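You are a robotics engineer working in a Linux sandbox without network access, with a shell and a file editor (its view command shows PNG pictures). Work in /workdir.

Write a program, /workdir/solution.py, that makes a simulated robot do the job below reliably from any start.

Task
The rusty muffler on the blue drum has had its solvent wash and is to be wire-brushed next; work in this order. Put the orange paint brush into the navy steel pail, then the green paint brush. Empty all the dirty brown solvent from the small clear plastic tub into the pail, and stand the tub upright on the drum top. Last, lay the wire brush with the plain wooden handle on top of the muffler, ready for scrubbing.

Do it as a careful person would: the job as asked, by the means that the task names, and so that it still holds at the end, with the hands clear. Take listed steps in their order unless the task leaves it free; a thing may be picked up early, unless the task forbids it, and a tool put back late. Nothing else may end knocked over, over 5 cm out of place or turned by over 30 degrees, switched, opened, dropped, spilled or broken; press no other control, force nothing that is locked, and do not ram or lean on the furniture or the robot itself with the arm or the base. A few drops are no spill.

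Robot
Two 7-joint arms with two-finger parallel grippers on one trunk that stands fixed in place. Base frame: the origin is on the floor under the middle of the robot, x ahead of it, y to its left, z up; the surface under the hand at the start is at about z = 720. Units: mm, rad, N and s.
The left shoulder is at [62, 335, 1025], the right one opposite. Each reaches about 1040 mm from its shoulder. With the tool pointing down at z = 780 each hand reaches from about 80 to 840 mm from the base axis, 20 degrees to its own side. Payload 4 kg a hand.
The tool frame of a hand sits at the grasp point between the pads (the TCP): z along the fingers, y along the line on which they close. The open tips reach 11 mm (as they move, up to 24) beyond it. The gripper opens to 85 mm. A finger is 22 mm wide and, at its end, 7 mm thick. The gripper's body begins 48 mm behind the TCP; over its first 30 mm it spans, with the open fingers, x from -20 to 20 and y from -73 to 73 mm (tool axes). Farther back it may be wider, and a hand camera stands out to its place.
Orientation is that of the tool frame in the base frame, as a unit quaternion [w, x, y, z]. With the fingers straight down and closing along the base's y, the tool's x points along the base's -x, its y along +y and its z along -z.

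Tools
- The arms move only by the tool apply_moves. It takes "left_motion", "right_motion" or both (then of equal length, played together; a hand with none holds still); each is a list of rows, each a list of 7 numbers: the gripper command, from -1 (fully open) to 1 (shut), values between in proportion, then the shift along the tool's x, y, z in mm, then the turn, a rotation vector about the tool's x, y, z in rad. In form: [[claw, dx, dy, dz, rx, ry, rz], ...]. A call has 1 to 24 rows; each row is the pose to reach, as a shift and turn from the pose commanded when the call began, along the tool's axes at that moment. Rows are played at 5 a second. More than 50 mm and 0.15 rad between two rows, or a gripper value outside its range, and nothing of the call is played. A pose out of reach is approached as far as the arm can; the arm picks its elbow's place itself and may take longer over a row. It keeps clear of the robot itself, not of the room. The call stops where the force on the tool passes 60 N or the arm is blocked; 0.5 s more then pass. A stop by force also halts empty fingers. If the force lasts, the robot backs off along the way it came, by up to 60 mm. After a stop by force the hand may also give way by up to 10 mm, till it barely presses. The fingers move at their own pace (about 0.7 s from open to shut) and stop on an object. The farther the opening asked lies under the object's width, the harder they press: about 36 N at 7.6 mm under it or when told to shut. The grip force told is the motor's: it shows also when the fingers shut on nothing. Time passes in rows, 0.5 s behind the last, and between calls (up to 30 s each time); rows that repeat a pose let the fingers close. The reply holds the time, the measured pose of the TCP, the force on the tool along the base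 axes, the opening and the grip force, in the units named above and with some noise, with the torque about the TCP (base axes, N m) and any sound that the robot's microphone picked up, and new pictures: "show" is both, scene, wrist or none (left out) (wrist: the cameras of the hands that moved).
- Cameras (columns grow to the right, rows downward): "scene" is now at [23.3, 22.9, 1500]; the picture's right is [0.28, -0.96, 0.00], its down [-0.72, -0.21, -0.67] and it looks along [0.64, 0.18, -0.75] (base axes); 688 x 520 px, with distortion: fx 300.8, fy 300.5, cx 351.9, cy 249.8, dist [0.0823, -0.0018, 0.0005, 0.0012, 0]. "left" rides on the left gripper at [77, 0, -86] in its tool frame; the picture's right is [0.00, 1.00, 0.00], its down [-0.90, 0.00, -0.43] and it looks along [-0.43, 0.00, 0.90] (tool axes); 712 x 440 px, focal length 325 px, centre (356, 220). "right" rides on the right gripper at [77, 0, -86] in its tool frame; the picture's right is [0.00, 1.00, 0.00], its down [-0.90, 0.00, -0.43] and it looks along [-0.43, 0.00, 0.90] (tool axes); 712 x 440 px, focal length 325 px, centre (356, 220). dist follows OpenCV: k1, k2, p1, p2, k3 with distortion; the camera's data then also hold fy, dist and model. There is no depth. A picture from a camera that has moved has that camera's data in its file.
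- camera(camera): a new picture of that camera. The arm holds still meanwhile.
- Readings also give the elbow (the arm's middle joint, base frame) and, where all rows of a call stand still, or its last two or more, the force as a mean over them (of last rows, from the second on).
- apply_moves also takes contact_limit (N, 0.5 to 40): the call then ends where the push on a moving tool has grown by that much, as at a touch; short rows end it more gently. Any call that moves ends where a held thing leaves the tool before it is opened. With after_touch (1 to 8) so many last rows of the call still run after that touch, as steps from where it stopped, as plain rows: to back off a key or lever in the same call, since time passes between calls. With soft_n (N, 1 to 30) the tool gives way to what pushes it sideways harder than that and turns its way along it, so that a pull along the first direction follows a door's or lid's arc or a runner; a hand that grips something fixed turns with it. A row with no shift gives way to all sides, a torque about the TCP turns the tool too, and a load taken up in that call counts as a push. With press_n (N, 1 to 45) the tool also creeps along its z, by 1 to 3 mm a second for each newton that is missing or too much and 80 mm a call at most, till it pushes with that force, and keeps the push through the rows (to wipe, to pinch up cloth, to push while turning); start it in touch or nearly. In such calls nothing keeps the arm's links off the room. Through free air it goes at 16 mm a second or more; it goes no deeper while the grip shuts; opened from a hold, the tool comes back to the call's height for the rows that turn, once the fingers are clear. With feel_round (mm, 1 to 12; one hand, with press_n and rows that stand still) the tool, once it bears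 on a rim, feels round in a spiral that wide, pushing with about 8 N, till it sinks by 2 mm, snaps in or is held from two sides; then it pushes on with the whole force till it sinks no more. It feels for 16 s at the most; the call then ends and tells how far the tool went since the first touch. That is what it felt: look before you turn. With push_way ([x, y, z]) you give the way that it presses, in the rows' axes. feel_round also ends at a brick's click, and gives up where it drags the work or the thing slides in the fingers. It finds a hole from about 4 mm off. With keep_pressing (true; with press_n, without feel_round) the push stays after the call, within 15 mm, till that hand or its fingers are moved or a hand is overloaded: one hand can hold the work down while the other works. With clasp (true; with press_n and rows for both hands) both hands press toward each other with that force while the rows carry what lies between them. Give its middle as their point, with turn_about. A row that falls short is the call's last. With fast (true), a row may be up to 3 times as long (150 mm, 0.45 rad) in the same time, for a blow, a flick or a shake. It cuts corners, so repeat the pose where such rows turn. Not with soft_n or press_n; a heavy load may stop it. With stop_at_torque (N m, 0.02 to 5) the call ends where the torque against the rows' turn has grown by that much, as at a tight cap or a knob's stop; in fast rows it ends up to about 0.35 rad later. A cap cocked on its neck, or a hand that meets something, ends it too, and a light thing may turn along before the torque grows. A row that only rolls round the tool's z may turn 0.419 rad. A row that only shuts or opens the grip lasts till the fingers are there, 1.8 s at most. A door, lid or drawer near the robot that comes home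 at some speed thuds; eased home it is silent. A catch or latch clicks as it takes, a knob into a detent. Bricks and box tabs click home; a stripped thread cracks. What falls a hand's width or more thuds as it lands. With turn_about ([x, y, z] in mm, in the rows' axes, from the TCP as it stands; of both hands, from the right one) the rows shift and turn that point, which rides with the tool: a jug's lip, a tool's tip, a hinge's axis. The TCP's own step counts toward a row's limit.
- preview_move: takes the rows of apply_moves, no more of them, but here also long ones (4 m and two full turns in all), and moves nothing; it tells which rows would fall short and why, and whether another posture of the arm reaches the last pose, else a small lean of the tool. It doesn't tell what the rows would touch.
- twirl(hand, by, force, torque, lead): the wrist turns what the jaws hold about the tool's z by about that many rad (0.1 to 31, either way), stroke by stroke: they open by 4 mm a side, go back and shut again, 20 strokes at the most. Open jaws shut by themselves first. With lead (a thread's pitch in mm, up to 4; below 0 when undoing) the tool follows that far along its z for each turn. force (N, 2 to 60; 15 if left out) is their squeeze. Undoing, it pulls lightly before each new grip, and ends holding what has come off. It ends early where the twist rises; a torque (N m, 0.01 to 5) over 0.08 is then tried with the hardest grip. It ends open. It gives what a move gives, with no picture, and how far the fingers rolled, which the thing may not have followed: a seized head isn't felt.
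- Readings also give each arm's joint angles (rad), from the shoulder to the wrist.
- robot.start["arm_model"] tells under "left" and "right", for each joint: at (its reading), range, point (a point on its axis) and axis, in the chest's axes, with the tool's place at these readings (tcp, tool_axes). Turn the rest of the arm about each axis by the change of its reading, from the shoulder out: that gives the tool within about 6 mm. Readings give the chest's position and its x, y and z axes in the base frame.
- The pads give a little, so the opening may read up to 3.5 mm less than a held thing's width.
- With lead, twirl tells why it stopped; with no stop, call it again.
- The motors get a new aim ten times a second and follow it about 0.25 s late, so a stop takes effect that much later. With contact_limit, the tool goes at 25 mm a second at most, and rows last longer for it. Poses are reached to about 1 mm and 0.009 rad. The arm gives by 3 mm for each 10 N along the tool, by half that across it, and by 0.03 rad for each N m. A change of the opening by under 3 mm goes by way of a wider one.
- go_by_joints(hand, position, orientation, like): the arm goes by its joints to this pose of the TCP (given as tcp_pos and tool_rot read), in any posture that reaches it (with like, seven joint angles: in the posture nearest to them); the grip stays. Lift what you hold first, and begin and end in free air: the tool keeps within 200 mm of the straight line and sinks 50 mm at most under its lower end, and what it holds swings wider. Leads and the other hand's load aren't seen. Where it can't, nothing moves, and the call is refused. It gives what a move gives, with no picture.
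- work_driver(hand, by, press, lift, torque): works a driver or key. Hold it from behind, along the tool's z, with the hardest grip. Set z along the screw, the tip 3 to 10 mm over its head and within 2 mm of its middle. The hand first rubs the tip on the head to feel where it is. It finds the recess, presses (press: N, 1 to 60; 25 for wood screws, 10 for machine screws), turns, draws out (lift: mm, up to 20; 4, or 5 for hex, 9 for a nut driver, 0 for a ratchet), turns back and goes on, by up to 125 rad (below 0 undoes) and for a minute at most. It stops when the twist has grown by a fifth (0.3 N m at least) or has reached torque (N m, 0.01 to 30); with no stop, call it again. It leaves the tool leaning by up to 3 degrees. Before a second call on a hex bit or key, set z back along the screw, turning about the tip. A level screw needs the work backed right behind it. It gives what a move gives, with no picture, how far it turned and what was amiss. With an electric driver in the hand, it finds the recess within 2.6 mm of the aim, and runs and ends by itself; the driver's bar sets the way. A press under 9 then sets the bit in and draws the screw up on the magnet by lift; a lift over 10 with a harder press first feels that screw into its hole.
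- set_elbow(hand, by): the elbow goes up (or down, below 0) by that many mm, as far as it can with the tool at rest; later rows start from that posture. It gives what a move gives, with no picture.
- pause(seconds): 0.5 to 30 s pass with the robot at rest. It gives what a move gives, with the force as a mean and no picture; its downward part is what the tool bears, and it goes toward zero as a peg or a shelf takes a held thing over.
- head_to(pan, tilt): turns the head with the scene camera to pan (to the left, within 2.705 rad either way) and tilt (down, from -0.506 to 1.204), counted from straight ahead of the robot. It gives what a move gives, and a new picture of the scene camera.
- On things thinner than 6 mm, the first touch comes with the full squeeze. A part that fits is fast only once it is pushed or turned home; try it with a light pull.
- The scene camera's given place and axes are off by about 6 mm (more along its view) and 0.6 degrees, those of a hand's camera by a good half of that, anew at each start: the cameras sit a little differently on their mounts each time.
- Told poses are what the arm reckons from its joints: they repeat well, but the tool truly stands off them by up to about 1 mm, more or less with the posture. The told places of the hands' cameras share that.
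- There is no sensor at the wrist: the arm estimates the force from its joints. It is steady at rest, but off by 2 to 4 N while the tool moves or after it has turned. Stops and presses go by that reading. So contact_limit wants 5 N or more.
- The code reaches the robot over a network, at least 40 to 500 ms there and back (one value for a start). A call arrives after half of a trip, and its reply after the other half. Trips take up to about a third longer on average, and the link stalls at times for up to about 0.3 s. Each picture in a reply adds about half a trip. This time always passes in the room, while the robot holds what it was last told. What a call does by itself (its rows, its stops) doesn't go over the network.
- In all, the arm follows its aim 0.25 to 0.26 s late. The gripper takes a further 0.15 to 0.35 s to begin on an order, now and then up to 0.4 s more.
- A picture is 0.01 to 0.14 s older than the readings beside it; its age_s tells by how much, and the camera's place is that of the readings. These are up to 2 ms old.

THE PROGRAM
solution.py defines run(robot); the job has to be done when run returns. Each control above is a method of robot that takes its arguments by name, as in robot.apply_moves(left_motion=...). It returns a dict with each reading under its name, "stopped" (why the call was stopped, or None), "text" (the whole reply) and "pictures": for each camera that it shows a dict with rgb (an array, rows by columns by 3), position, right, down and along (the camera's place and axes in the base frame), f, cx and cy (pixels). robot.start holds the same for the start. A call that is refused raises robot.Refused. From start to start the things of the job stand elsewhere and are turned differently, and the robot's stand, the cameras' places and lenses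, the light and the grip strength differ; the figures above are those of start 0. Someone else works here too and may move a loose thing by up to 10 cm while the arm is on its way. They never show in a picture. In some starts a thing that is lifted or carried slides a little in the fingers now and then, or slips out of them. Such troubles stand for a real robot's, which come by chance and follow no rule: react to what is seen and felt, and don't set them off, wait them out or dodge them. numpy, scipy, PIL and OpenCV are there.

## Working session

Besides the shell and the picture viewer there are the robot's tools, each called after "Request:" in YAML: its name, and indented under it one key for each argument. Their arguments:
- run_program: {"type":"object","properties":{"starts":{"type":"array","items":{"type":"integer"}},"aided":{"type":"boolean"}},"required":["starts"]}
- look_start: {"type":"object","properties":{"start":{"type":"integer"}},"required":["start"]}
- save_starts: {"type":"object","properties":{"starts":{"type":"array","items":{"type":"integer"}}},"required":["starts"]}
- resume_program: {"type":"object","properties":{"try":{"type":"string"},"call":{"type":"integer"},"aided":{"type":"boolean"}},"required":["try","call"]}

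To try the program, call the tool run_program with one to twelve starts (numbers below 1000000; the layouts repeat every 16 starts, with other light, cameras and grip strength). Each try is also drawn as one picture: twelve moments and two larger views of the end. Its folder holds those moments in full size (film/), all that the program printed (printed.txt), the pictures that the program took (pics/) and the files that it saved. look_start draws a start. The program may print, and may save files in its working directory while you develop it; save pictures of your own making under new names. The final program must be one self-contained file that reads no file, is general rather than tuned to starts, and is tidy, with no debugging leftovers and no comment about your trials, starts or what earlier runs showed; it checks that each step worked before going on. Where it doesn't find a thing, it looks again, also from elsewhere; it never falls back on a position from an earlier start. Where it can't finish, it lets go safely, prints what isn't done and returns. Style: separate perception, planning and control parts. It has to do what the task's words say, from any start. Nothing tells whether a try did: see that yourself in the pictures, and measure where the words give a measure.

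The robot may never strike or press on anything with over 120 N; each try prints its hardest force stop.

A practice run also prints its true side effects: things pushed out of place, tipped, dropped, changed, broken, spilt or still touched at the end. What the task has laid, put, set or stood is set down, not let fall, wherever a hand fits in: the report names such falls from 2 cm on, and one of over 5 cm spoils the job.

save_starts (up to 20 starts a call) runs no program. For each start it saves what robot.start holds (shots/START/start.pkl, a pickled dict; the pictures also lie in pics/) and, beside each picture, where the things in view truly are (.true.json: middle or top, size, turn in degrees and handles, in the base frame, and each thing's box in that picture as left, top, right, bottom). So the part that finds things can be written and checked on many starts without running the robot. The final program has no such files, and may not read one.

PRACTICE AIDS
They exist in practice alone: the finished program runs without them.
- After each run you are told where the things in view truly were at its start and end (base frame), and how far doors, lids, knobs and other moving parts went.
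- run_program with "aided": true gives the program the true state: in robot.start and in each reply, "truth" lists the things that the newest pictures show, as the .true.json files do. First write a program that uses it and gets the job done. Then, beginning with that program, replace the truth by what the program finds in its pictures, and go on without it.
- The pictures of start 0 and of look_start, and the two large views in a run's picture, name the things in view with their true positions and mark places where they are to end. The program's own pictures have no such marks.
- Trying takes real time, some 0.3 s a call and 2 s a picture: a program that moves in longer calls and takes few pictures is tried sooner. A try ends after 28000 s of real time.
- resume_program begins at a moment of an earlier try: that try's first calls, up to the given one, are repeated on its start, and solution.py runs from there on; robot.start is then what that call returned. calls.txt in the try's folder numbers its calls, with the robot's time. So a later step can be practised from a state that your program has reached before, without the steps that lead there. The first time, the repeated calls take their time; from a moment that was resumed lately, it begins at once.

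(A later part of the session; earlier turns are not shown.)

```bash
    for step in (lambda: job.put_brush(ORANGE), lambda: job.put_brush(GREEN), job.empty_tub, job.lay_wire_brush):
        for _ in range(2):
            try:
                step()
                break
            except Setback as setback:
                print(setback)
                if "has moved" not in str(setback):
                    return
E
cat > dev/trace.py <<'E'


# ---- practice tracer
import time as _time, json as _json, traceback as _tb
_log=open('log.txt','w',buffering=1); _vw=open('views.jsonl','w',buffering=1); _S={'n':0,'truth':{}, 't':0}
def _L(*a): print(*a,file=_log)
def _P(p): return 'None' if p is None else f"[{p[0,3]:.1f} {p[1,3]:.1f} {p[2,3]:.1f} yaw {yaw_of(p):.1f} slope {np.degrees(np.arcsin(np.clip(-p[2,0],-1,1))):.1f}]"
class _R:
    def __init__(s,r): s.r=r; s.start=r.start; s.Refused=r.Refused; s.last=r.start
    def __getattr__(s,n):
        def f(**k):
            _S['n']+=1
            try: r=getattr(s.r,n)(**k)
            except s.r.Refused as e: _L(_S['n'],n,'REFUSED',e); raise
            h=k.get('hand') or ('left' if 'left_motion' in k else 'right')
            if n in('apply_moves','go_by_joints'):
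                s.last=r
                snd=[l for l in r['text'].split('\n') if 'sound' in l or 'heard' in l]
                _L(_S['n'],r['time'],h[0].upper(),'J' if n[0]=='g' else ('F' if 'contact_limit' in k else 'M')+str(len(k[h+'_motion'])),r[h+'_tcp_pos'],'op',r[h+'_opening'],'f',r[h+'_ft_force'],'q',np.round(r[h+'_joint angles'],1).tolist(),('STOP '+r['stopped'][:90]) if r['stopped'] else '',*snd)
            else: _L(_S['n'],n,k)
            for t in r.get('truth') or []:
                v=(t['centre'],t['yaw'],t['tilt'],t['foot_top_z'])
                if _S['truth'].get(t['name'],v)!=v: _L('      T',t['name'],*v)
                _S['truth'][t['name']]=v
            for c,p in (r.get('pictures') or {}).items():
                print(_json.dumps({'call':_S['n'],'cam':c,'pos':list(map(float,p['position'])),'opening':s.last.get(c+'_opening'),'tcp':s.last.get(c+'_tcp_pos'),'rot':s.last.get(c+'_tool_rot'),'truth':r.get('truth'),'where':[x.name for x in _tb.extract_stack() if 'solution' in x.filename][2:-1]}),file=_vw)
            return r
        return f
def _wrap(name,show):
    g=globals(); o=g[name]
    def w(*a,**k):
        t=_time.process_time(); r=o(*a,**k); _L('   >',name,show(a,r),f'{_time.process_time()-t:.1f}s'); return r
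    g[name]=w
def _q(v,o,p):
    if p is None: return ''
    f=fit(v,o,p); return f' {f[2]:.2f}/{f[1]:.2f}'
_wrap('locate',lambda a,r:a[1].name+' '+_P(r)+_q(a[0],a[1],r if r is not None else (a[2] if len(a)>2 else None)))
_wrap('mount_correction',lambda a,r:'None' if r is None else _json.dumps(np.r_[r[:3,3],np.degrees(Rotation.from_matrix(r[:3,:3]).as_rotvec())].round(3).tolist()))
_wrap('cheapest',lambda a,r:f'{len(a[0])} '+('None' if r is None else f'{r.arm.side} cost {r.cost:.2f}+{r.arm.path_costs([r.joints],np.array([r.path]))[0]:.2f} end {_P(r.path[-1])}'))
for _n in ('shows_in_pail','held_pose','solvent_left'):
    if _n in globals(): _wrap(_n,lambda a,r:_P(r) if isinstance(r,np.ndarray) else str(r))
_run=run
def run(robot):
    t=_time.time()
    try: _run(_R(robot))
    finally: _L('real',round(_time.time()-t))
E
cat > dev/build.sh <<'E'
#!/bin/bash
cd /workdir; cat src/*.py > solution.py; [ "$1" = clean ] || cat dev/trace.py >> solution.py; python3 -m py_compile solution.py && wc -l solution.py
E
chmod +x dev/build.sh; dev/build.sh
cat > dev/t7.py <<'E'
from lib import *
st=pickle.load(open('shots/0/start.pkl','rb'));arms=[Arm(st,s) for s in('left','right')]
def show(n,ops):
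    t=time.time();r=best_from_any_posture(ops)
    if r is None: print('  ',n,len(ops),'NONE');return
    print('  ',n,len(ops),r.arm.side,f'{r.cost:.2f}+{r.arm.path_costs([r.joints],np.array([r.path]))[0]:.2f}',r.joints,r.path[min(2,len(r.path)-1)][:3,3],round(yaw_of(r.path[-1])),f'{time.time()-t:.1f}s');return r
if __name__=='__main__':
  for a in arms:
    side=np.sign(a.shoulder[1]);point=(540,110+130*side,720)
    for yaw,pitch in ((-125, -8), (-55, 30), (20, 0), (110, 0)): show('cal',[Option(a,[at_height(viewpoint(point,side*yaw,pitch,400),SAFE_Z)]*2)])
    print(a.postures(shift(420, 80 + 580 * side, 1170) @ pointing(90 * side, -15))[:1])
  for n in (0,2,3,7):
    tr=start_truth(n);print(n);E=np.zeros((0,4))
    t=time.time();ops=brush_pick_options(arms,ORANGE,tr[OUTLINES[ORANGE]],tr[PAIL],E,E);print(time.time()-t)
    r=show('or',ops)
    ins=placed(inverse(tr[PAIL])@r.path[-1]@inverse(r.choice),ORANGE.spheres())
    show('gr',brush_pick_options(arms,GREEN,tr[OUTLINES[GREEN]],tr[PAIL],ins,E))
    m=placed(tr[MUFFLER],muffler_spheres())
    show('view',view_options(arms[1],tr[DRUM][:3,3]+[-20,-90,0],420,arms[1].bearing_to(tr[DRUM])+np.array([0,-15])))
    show('tub',tub_pick_options(arms,tr[TUB],tr[PAIL],920,np.vstack([m,placed(tr[WIRE_BRUSH],wire_brush_spheres())])))
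    show('wire',wire_pick_options(arms,tr[WIRE_BRUSH],tr[MUFFLER],tr[DRUM],np.vstack([m,placed(tr[TUB],tub_spheres())])))
E
python3 dev/t7.py
```

```text
1233 solution.py
   cal 1 left 0.00+0.00 [0.4 0.4 0.  1.5 0.1 1.3 1.8] [ 506.5  192.2 1030. ] -125 0.0s
   cal 1 left 0.00+0.00 [-0.4  0.2  0.1  1.9 -0.6  1.1  1.7] [ 461.3  352.5 1030. ] -55 0.0s
   cal 1 left 0.00+0.00 [ 0.2  0.5 -0.   1.3  0.   1.4 -0.5] [ 555.4  245.6 1030. ] 20 0.0s
   cal 1 left 0.00+0.00 [ 0.1  0.4 -0.   1.4  0.   1.4 -2.1] [ 534.4  255.4 1030. ] 110 0.0s
[]
   cal 1 right 0.00+0.08 [ 0.7  0.7 -0.   1.   0.1  1.5  1.4] [ 506.5   27.8 1030. ] 125 0.0s
   cal 1 right 0.00+0.00 [ 0.   0.1 -0.2  1.9 -0.5  0.7  1. ] [ 461.3 -132.5 1030. ] 55 0.0s
   cal 1 right 0.00+0.08 [ 0.5  0.7 -0.1  0.9  0.1  1.5 -0.9] [ 555.4  -25.6 1030. ] -20 0.0s
   cal 1 right 0.00+0.01 [ 0.5  0.6 -0.   1.   0.   1.5 -2.5] [ 534.4  -35.4 1030. ] -110 0.0s
[array([-0.8,  0.3, -0.2,  1.1, -0.2,  1.8, -1.1])]
0
0.09111523628234863
   or 384 left 1.68+0.14 [ 0.   0.6 -0.5  1.3 -0.2  1.2 -1.9] [550.    9.4 746.9] 100 0.5s
   gr 146 left 0.91+0.42 [ 0.6  0.5  0.2  1.3 -0.3  1.4 -1.4] [421.1 -15.2 746.5] 100 0.4s
   view 10 right 0.50+0.00 [ 0.3  0.9 -0.1  0.7 -0.   1.1  0.1] [ 801.6  -52.8 1022.7] 26 0.1s
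   tub 132 right 0.50+1.53 [ 0.2  0.7 -0.1  1.4  0.6  0.2 -0.8] [ 921.9 -164.7  765.1] 168 0.4s
   wire 1550 right 0.10+0.09 [-0.2  0.6 -0.   1.3 -0.9  1.1  1.6] [ 739.9 -142.1  754.4] 42 1.2s
2
0.09512567520141602
   or 400 right 1.74+0.19 [ 0.   0.5 -0.3  1.3 -0.1  1.4 -1.5] [ 512.7 -130.7  746.5] 80 0.4s
   gr 158 right 0.86+0.29 [ 0.4  0.5 -0.8  1.5  0.4  1.6  0.5] [338.1 -76.1 746.5] 80 0.4s
   view 10 right 0.50+0.00 [ 0.4  0.7  0.   1.   0.1  0.9 -0.3] [ 739.1  -64.  1022.7] 10 0.1s
   tub 144 right 0.20+0.80 [ 0.4  0.6  0.4  1.4 -0.5  0.4  0.2] [ 871.9 -214.7  765.1] 176 0.4s
   wire 1550 right 0.10+0.08 [-0.2  0.6  0.   1.5 -0.9  1.1  1.8] [ 689.9 -192.1  754.4] 52 1.2s
3
0.09087824821472168
   or 384 left 1.68+0.13 [ 0.   0.4 -0.2  1.5 -0.4  1.1 -1.7] [500.   59.4 746.9] 120 0.5s
   gr 128 left 0.91+0.21 [ 0.7  0.4  0.1  1.5 -0.3  1.4 -1.3] [356.8  -1.8 746.5] 120 0.4s
   view 10 right 0.50+0.00 [ 0.4  0.8 -0.1  0.9 -0.   1.   0.1] [ 756.2  -11.6 1022.7] 30 0.1s
   tub 144 NONE
   wire 1550 right 0.10+0.10 [-0.1  0.5 -0.   1.5 -0.9  0.9  1.6] [689.9 -92.1 754.4] 52 1.1s
7
0.09136629104614258
   or 384 left 1.74+0.66 [ 0.8  0.7 -0.6  1.   0.4  1.8  0.2] [312.  -59.6 746.5] -120 0.6s
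   gr 158 right 0.86+0.56 [ 0.   0.2 -0.5  1.7 -0.1  1.  -2.4] [446.9 -71.4 746.5] 60 0.4s
   view 10 right 0.50+0.00 [ 0.5  0.7 -0.   0.9  0.2  1.  -0.3] [ 740.4  -20.7 1022.7] 12 0.1s
   tub 156 right 0.15+0.85 [ 0.4  0.6  0.3  1.4 -0.3  0.4 -0. ] [ 871.9 -164.7  765.1] 175 0.5s
   wire 1550 right 0.10+0.09 [-0.2  0.5 -0.   1.5 -0.9  1.   1.7] [ 689.9 -142.1  754.4] 52 1.2s
```

```bash
cd /workdir; ls; ls runs; wc -l src/*.py; cat src/1_geometry.py src/2_perception.py
```

```text
__pycache__
dev
pics
runs
shots
solution.py
src
start0
002_start0
003_start0
004_start0
005_start0
006_start1
006_start11
006_start12
006_start13
006_start2
006_start3
006_start5
006_start7
  161 src/1_geometry.py
  256 src/2_perception.py
  379 src/3_planning.py
  127 src/4_control.py
  264 src/5_job.py
 1187 total
"""Puts the paint brushes into the pail, empties the tub into it and lays the wire brush on the muffler.

Lengths are in mm and angles in degrees (joint angles in rad). A pose is a 4 x 4 matrix in the
base frame, and a grasp is the tool's pose in the frame of the thing that it holds.
"""
from dataclasses import dataclass, field
from itertools import combinations, product

import cv2
import numpy as np
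from scipy.ndimage import map_coordinates
from scipy.optimize import least_squares
from scipy.spatial.transform import Rotation


class Failure(Exception):
    """A step can't be finished."""


class Setback(Failure):
    """An attempt went wrong, and another one may work."""


class Slipped(Setback):
    """The held thing has left the fingers."""


# ======================================================================================
# Geometry
# ======================================================================================

def shift(x=0.0, y=0.0, z=0.0):
    pose = np.eye(4)
    pose[:3, 3] = x, y, z
    return pose


def turn(x=0.0, y=0.0, z=0.0):
    """The pose that turns by the rotation vector (x, y, z)."""
    pose = np.eye(4)
    pose[:3, :3] = cv2.Rodrigues(np.radians([x, y, z]))[0]
    return pose


def inverse(pose):
    return np.linalg.inv(pose)


def carry(pose, points):
    """Takes points (n, 3) out of the frame of a pose, or of each of a stack of poses."""
    return np.asarray(points, float) @ np.swapaxes(pose[..., :3, :3], -1, -2) + pose[..., None, :3, 3]


def bearing(vector):
    return np.degrees(np.arctan2(vector[1], vector[0]))


def yaw_of(pose):
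    return bearing(pose[:, 0])


def wrapped(angle, period=360.0):
    return (angle + period / 2) % period - period / 2


def apart(a, b):
    """The distance and the angle between two poses, or two stacks of poses."""
    cosine = (np.sum(a[..., :3, :3] * b[..., :3, :3], axis=(-1, -2)) - 1) / 2
    return np.linalg.norm(a[..., :3, 3] - b[..., :3, 3], axis=-1), np.degrees(np.arccos(np.clip(cosine, -1, 1)))


def close_to(a, b, distance, angle):
    gap, twist = apart(a, b)
    return gap <= distance and twist <= angle


def blend(a, b, share):
    """The pose, or stack of poses, that lies this share of the straight way from a to b."""
    twist = Rotation.from_matrix(np.swapaxes(a[..., :3, :3], -1, -2) @ b[..., :3, :3]).as_rotvec()
    pose = a + share * (b - a)
    pose[..., :3, :3] = a[..., :3, :3] @ Rotation.from_rotvec(share * twist).as_matrix()
    return pose


def at_height(pose, z):
    return shift(z=z - pose[2, 3]) @ pose


def circle(radius, count=48):
    angles = np.linspace(0, 2 * np.pi, count, endpoint=False)
    return np.c_[radius * np.cos(angles), radius * np.sin(angles), np.zeros(count)]


def rectangle(half_x, half_y, z=0.0):
    return np.array([[half_x, -half_y, z], [half_x, half_y, z], [-half_x, half_y, z], [-half_x, -half_y, z]])


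# ======================================================================================
# The things and the hand
# ======================================================================================

BENCH_Z = 720.0                 # the drum's top is level with the bench
BENCH_AREA = (200, 720, -380, 680)
DRUM_AREA = (550, 1250, -400, 500)

# The frames of the pail and of the drum lie in the middle of their rims.
PAIL_RIM_Z, PAIL_FLOOR_Z = 868.0, 724.0
PAIL_INNER, PAIL_OUTER = 91.0, 98.0
DRUM_RIM_Z = 733.0
DRUM_INNER, DRUM_OUTER = 277.0, 293.0

# The tub's frame lies in the middle of its foot, with x along its length.
TUB_FOOT, TUB_RIM = (76.0, 45.0), (82.5, 51.0)
TUB_RIM_Z, SOLVENT_DEPTH, TUB_TAPER = 56.5, 8.0, 7.0

# The muffler's frame lies in the middle of its box, with x away from the bent pipe.
MUFFLER_HALF = (93.0, 103.0, 34.5)
MUFFLER_PIPE = np.array([[-100, 3, 12], [-160, -3, 12], [-190, 12, 12], [-204, 45, 13],
                         [-198, 80, 14], [-170, 110, 15], [-50, 147, 18], [100, 194, 20]], float)  # x, y, radius

# The wire brush's frame lies under its middle, with x toward its head.
WIRE_HEIGHT = 35.0
WIRE_PROFILE = ((-116, 9), (-108, 11.5), (-70, 12.5), (-35, 10.5), (0, 14.5), (110, 14.5), (116, 11))


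@dataclass(frozen=True)
class PaintBrush:
    """Its frame lies in the middle of the handle's neck, with x toward the bristles."""
    name: str
    profile: tuple              # (x, half width) along the coloured handle
    foot: float                 # x of the bristles' end

    def spheres(self):
        xs, widths = np.array(self.profile).T
        x = np.linspace(xs[0] + 8, self.foot - widths[-1] / 2, 14)
        return np.c_[x, 0 * x, 0 * x, np.interp(x, xs, widths)]


BRUSH_HALF_THICKNESS = 6.0
ORANGE = PaintBrush("orange paint brush", ((-78, 2), (-72, 7), (-58, 11), (-42, 12), (-10, 8), (12, 8), (22, 14),
                                           (31, 15)), 107.0)
GREEN = PaintBrush("green paint brush", ((-113, 3), (-105, 8), (-85, 12.5), (-55, 14), (-5, 9.5), (18, 9.5),
                                         (38, 22), (50, 23)), 127.0)

PINCH_DEPTH = 23.5              # how far the nearly shut fingers reach beyond the TCP
CAMERA_MOUNT = shift(77, 0, -86) @ turn(y=-25.5) @ turn(z=90)


def finger_reach(opening):
    return float(np.interp(opening, (0, 30, 50, 70, 85), (24, 23, 20.5, 16, 11)))


def hand_spheres(opening):
    """Spheres (x, y, z, radius) that cover the fingers, the camera and the wrist, in the tool frame."""
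    half = opening / 2
    side = np.array([[0, half + 2, finger_reach(opening) - 11, 12], [0, half + 5, -10, 13], [0, half + 10, -32, 19],
                     [0, half / 2 + 30, -55, 22], [0, 42, -80, 25], [55, 22, -165, 32]])
    middle = [[0, 0, -75, 30], [0, 0, -110, 42], [80, 0, -95, 26]] + [[0, 0, -z, 48] for z in (160, 210, 260, 310)]
    return np.vstack([side, side * [1, -1, 1, 1], middle])


# ======================================================================================
# Perception
# ======================================================================================

class View:
    """A picture with its camera. Give a hand's opening, and its fingers are masked out."""

    def __init__(self, picture, correction=np.eye(4), opening=None):
        self.told = np.eye(4)
        self.told[:3] = np.array([picture[key] for key in ("right", "down", "along", "position")], float).T
        self.pose = self.told @ correction
        self.focal = np.array([picture["f"], picture.get("fy", picture["f"])])
        self.centre = np.array([picture["cx"], picture["cy"]]) - 0.5
        self.distortion = picture.get("dist", np.zeros(5))
        self.rgb = np.asarray(picture["rgb"], np.uint8)
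        self.logs = np.log(cv2.GaussianBlur(self.rgb.astype(np.float32), (0, 0), 0.8) + 10)
        self.free = np.ones(self.rgb.shape[:2], np.uint8)
        if opening is not None:
            self._mask_fingers(opening)

    def _mask_fingers(self, opening):
        half, reach = opening / 2, finger_reach(opening)
        boxes = [((-11, 11), (half, half + 8), (reach - 38, reach)),
                 ((-19, 19), (half, half + 24), (-48, reach - 38)),
                 ((-20, 20), (half, 73), (-75, reach - 58)),
                 ((-20, 20), (0, 73), (-75, -50))]
        tool = self.pose @ inverse(CAMERA_MOUNT)
        for box, side in product(boxes, (1, -1)):
            corners = self.pixels(carry(tool, np.array(list(product(*box))) * [1, side, 1]))
            cv2.fillConvexPoly(self.free, cv2.convexHull(corners.astype(np.int32)), 0)
        self.free = cv2.erode(self.free, np.ones((21, 21), np.uint8))

    def pixels(self, points):
        local = (points - self.pose[:3, 3]) @ self.pose[:3, :3]
        x, y = np.moveaxis(np.clip(local[..., :2] / np.maximum(local[..., 2:], 1e-6), -3, 3), -1, 0)
        k1, k2, p1, p2, k3 = self.distortion
        r = x * x + y * y
        radial = 1 + r * (k1 + r * (k2 + r * k3))
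        bent = [x * radial + 2 * p1 * x * y + p2 * (r + 2 * x * x), y * radial + 2 * p2 * x * y + p1 * (r + 2 * y * y)]
        return np.stack(bent, -1) * self.focal + self.centre

    def shade(self, colour):
        """How much each pixel has of a colour, which is a function of log red, green and blue."""
        return np.where(self.free > 0, colour(*np.moveaxis(self.logs, -1, 0)), np.nan)

    def sample(self, image, points):
        """The image's values where these points show; NaN where they are out of sight."""
        return map_coordinates(image, np.moveaxis(self.pixels(points), -1, 0)[::-1], order=1, cval=np.nan)

    def pixel_size(self, point):
        return np.linalg.norm(point - self.pose[:3, 3]) / self.focal[0]


def edges(corners, spacing, closed=True):
    """Points and normals (n, 6) along a line of corners; the thing's colour lies to its left."""
    corners = np.asarray(corners, float)
    found = []
    for a, b in zip(corners, np.roll(corners, -1, 0) if closed else corners[1:]):
        length = np.linalg.norm((b - a)[:2])
        count = max(1, round(length / spacing))
        normal = np.array([b[1] - a[1], a[0] - b[0], 0]) / length
        found += [np.r_[a + (b - a) * (k + 0.5) / count, normal] for k in range(count)]
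    return np.array(found)


def profile_edges(profile, z, spacing):
    return edges([(x, -w, z) for x, w in profile] + [(x, w, z) for x, w in profile[::-1]], spacing)


def band_edges(inner, outer, spacing):
    return np.vstack([edges(outer, spacing), edges(inner[::-1], spacing)])


def muffler_edges():
    line = MUFFLER_PIPE * [1, 1, 0]
    right = np.cross(np.gradient(line, axis=0), [0, 0, 1])
    right *= MUFFLER_PIPE[:, 2:] / np.linalg.norm(right, axis=1, keepdims=True)
    return np.vstack([edges(rectangle(*MUFFLER_HALF[:2]), 14), edges(line + right, 18, closed=False),
                      edges((line - right)[::-1], 18, closed=False)])


@dataclass(frozen=True, eq=False)
class Outline:
    """How a thing is known: by edges across which a colour drops."""
    name: str
    edges: np.ndarray
    colour: object
    contrast: float             # the least drop that counts as an edge
    depth: float                # how far to either side of an edge the colour is taken
    z: float                    # the height of its frame as it stands
    area: tuple                 # where to search: x from, x to, y from, y to
    period: float = 360.0       # it looks the same after this turn; 0 if it is round
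    slack: float = 1.5          # how far an edge may lie off the outline
    enough: float = 0.7         # the share of the edges in sight that has to be there


OUTLINES = {
    ORANGE: Outline(ORANGE.name, profile_edges(ORANGE.profile, 2, 4),
                    lambda r, g, b: np.clip(np.minimum(r - g, 3 * (g - b)), 0.1, 0.5),
                    0.08, 3.5, BENCH_Z + BRUSH_HALF_THICKNESS, BENCH_AREA),
    GREEN: Outline(GREEN.name, profile_edges(GREEN.profile, 2, 5),
                   lambda r, g, b: np.clip(g - np.maximum(r, b), 0.1, 0.6),
                   0.1, 3.5, BENCH_Z + BRUSH_HALF_THICKNESS, BENCH_AREA),
}
PAIL = Outline("pail", band_edges(circle(PAIL_INNER), circle(PAIL_OUTER), 20), lambda r, g, b: 1.5 * r - b,
               0.12, 3.0, PAIL_RIM_Z, BENCH_AREA, period=0)
DRUM = Outline("drum", band_edges(circle(DRUM_INNER), circle(DRUM_OUTER), 50), lambda r, g, b: b - r,
               0.12, 6.0, DRUM_RIM_Z, DRUM_AREA, period=0, slack=5, enough=0.5)
SOLVENT = Outline("tub of solvent", edges(rectangle(*TUB_FOOT, SOLVENT_DEPTH), 6), lambda r, g, b: 0.5 * r - g - b,
                  0.12, 3.5, BENCH_Z, DRUM_AREA, period=180, slack=2)
TUB = Outline("tub", band_edges(rectangle(*np.subtract(TUB_RIM, 2), TUB_RIM_Z),
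                                rectangle(*np.add(TUB_RIM, 2), TUB_RIM_Z), 8),
              lambda r, g, b: (r + g + b) / 3, 0.03, 2.0, BENCH_Z, DRUM_AREA, period=180, enough=0.45)
WIRE_BRUSH = Outline("wire brush", profile_edges(WIRE_PROFILE, WIRE_HEIGHT - 3, 6),
                     lambda r, g, b: 3 * r - 1.2 * g - b, 0.08, 4.0, BENCH_Z, DRUM_AREA, slack=2.5)
MUFFLER = Outline("muffler", muffler_edges(), lambda r, g, b: r + b - 2 * g,
                  0.05, 8.0, BENCH_Z + MUFFLER_HALF[2], DRUM_AREA, slack=8, enough=0.6)

ON_A_SURFACE = (0, 1, 5)        # the ways in which a thing can move: shifts 0 to 2, turns 3 to 5
SEARCH_CELL = 3.0


def search(view, outline, area, z):
    """The few level poses at which the outline matches the picture best."""
    points, normals = outline.edges[:, :3], outline.edges[:, 3:]
    size = np.linalg.norm(points[:, :2], axis=1).max()
    depth = max(outline.depth, SEARCH_CELL)
    border = int((size + depth) / SEARCH_CELL) + 2
    xs, ys = (low + SEARCH_CELL * np.arange(-border, (high - low) // SEARCH_CELL + border)
              for low, high in (area[:2], area[2:]))
    plane = np.stack(np.broadcast_arrays(xs[:, None], ys[None], z + points[:, 2].mean()), -1)
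    top = view.sample(view.shade(outline.colour), plane).astype(np.float32) / (2 * outline.contrast)
    rows, columns = len(xs) - 2 * border, len(ys) - 2 * border
    peaks = []
    for yaw in np.arange(0, outline.period or 1, np.degrees(2.5 * depth / size)):
        cells = [np.rint(carry(turn(z=yaw), points + side * depth * normals)[:, :2] / SEARCH_CELL).astype(int) + border
                 for side in (-1, 1)]
        score = np.zeros((rows, columns), np.float32)
        for (i, j), (k, m) in zip(*cells):
            drop = top[i:i + rows, j:j + columns] - top[k:k + rows, m:m + columns]
            score += np.clip(cv2.patchNaNs(drop, 0), -1, 1)
        i, j = np.unravel_index(score.argmax(), score.shape)
        peaks.append((score[i, j], shift(xs[i + border], ys[j + border], z) @ turn(z=yaw)))
    best = []
    for _, pose in sorted(peaks, key=lambda peak: -peak[0]):
        if not any(close_to(pose, other, 20, 20) for other in best):
            best.append(pose)
    return best[:3]


def fit(view, outline, pose, ways=ON_A_SURFACE, reach=8.0):
    """Draws the outline onto the picture's edges.

    Gives its pose, the share of its edges that are in sight and the share that are there.
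    """
    image = view.shade(outline.colour)
    points, normals = outline.edges[:, :3], outline.edges[:, 3:]
    tangents = np.cross([0, 0, 1], normals)
    pixel = view.pixel_size(pose[:3, 3])
    slack = outline.slack + 0.7 * pixel
    stride = max(outline.depth, 2.2 * pixel) / 8
    kernel = np.sin(np.linspace(-np.pi, np.pi, 25))
    kernel /= np.abs(kernel).sum() / 2
    for span in (slack + reach, slack + reach, slack + reach / 2, 2 * slack, 2 * slack):
        count = int(span / stride) + 1
        offsets = stride * np.arange(-count - 12, count + 13)
        across = view.sample(image, carry(pose, points[:, None] + offsets[:, None] * normals[:, None]))
        drops = -np.lib.stride_tricks.sliding_window_view(across, len(kernel), axis=1) @ kernel
        in_sight = np.isfinite(drops[:, count])
        drops = np.nan_to_num(drops, nan=-1.0)
        miss = stride * (drops.argmax(1) - count)
        strong = in_sight & (drops.max(1) > outline.contrast)
        sheets = np.cross(tangents, points - carry(inverse(pose), view.pose[None, :3, 3]))
        sheets /= np.linalg.norm(sheets, axis=1, keepdims=True)
        errors = miss * np.sum(sheets * normals, axis=1)
        slopes = np.c_[sheets, np.radians(np.cross(points, sheets))][:, ways]
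        step = np.zeros(6)
        for scale in (span, span / 2, span / 4, slack / 2):
            weighted = slopes.T * strong / (1 + ((errors - slopes @ step[list(ways)]) / scale) ** 2)
            step[list(ways)] = np.linalg.solve(weighted @ slopes + 0.3 * np.eye(len(ways)), weighted @ errors)
        pose = pose @ shift(*step[:3]) @ turn(*step[3:])
    return pose, in_sight.mean(), np.mean(strong & (np.abs(miss) <= slack))


def locate(view, outline, guess=None, least_in_sight=0.35):
    """The pose of a thing that stands level, or None. It is tried at the guess first."""
    def best_of(poses):
        fits = [fit(view, outline, pose) for pose in poses]
        good = [(there, pose) for pose, in_sight, there in fits
                if in_sight >= least_in_sight and there >= outline.enough * in_sight]
        return max(good, key=lambda item: item[0])[1] if good else None

    if guess is None:
        return best_of(search(view, outline, outline.area, outline.z))
    pose = best_of([guess])
    if pose is None:
        x, y, z = guess[:3, 3]
        pose = best_of(search(view, outline, (x - 150, x + 150, y - 150, y + 150), z))
    if pose is not None and outline.period == 180 and abs(wrapped(yaw_of(pose) - yaw_of(guess))) > 90:
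        pose = pose @ turn(z=180)
    return pose


def shows_in_pail(view, brush, pail):
    """Whether a good patch of the handle's colour shows within the pail's rim."""
    mouth = np.zeros_like(view.free)
    cv2.fillPoly(mouth, [view.pixels(carry(pail, circle(PAIL_INNER - 3))).astype(np.int32)], 1)
    coloured = np.nan_to_num(view.shade(OUTLINES[brush].colour)) > 0.35
    return np.sum(coloured & (mouth > 0)) * view.pixel_size(pail[:3, 3]) ** 2 > 120


def matched_rays(views):
    """For spots that show in two views: the told poses of both cameras and the rays in their own axes."""
    sift, matcher = cv2.SIFT_create(1200, contrastThreshold=0.015), cv2.BFMatcher()
    spots = [sift.detectAndCompute(cv2.cvtColor(view.rgb, cv2.COLOR_RGB2GRAY), view.free) for view in views]
    poses, rays = [], []
    for (a, (keys_a, marks_a)), (b, (keys_b, marks_b)) in combinations(zip(views, spots), 2):
        if min(len(keys_a), len(keys_b)) < 2:
            continue
        for first, second in matcher.knnMatch(marks_a, marks_b, k=2):
            if first.distance < 0.8 * second.distance:
                poses.append([a.told, b.told])
                rays.append([np.r_[(keys_a[first.queryIdx].pt - a.centre) / a.focal, 1],
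                             np.r_[(keys_b[first.trainIdx].pt - b.centre) / b.focal, 1]])
    return np.reshape(poses, (-1, 2, 4, 4)), np.reshape(rays, (-1, 2, 3))


def mount_correction(views):
    """How a hand's camera sits off its told pose.

    Rays to the same spot have to meet, and those to spots on the bench have to meet at its height.
    """
    def misses(change, poses, rays):
        cameras = poses @ shift(*change[:3]) @ turn(*change[3:])
        a, b = np.einsum("nkij,nkj->kni", cameras[..., :3, :3], rays)
        baseline = cameras[:, 1, :3, 3] - cameras[:, 0, :3, 3]
        normal = np.cross(a, b)
        sine = np.linalg.norm(normal, axis=1) + 1e-9
        depth = np.maximum(np.sum(np.cross(baseline, b) * normal, axis=1) / sine ** 2, 100)
        gap = np.sum(baseline * normal, axis=1) / sine
        height = cameras[:, 0, 2, 3] + depth * a[:, 2] - BENCH_Z
        return np.array([gap, height * sine]) * views[0].focal[0] / depth

    poses, rays = matched_rays(views)
    usual = np.array([4, 4, 4, 0.4, 0.4, 0.4])
    change = np.zeros(6)
    for gap_limit, height_limit in ((15, 0), (3, 6), (1.5, 2)):
        gaps, heights = np.abs(misses(change, poses, rays))
        used = np.array([gaps < gap_limit, (gaps < gap_limit) & (heights < height_limit)])
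        if used[0].sum() < 25:
            return None
        change = least_squares(lambda c: np.r_[misses(c, poses, rays)[used], 0.5 * c / usual], change,
                               x_scale=usual, loss="soft_l1", f_scale=0.5).x
    return shift(*change[:3]) @ turn(*change[3:])
```

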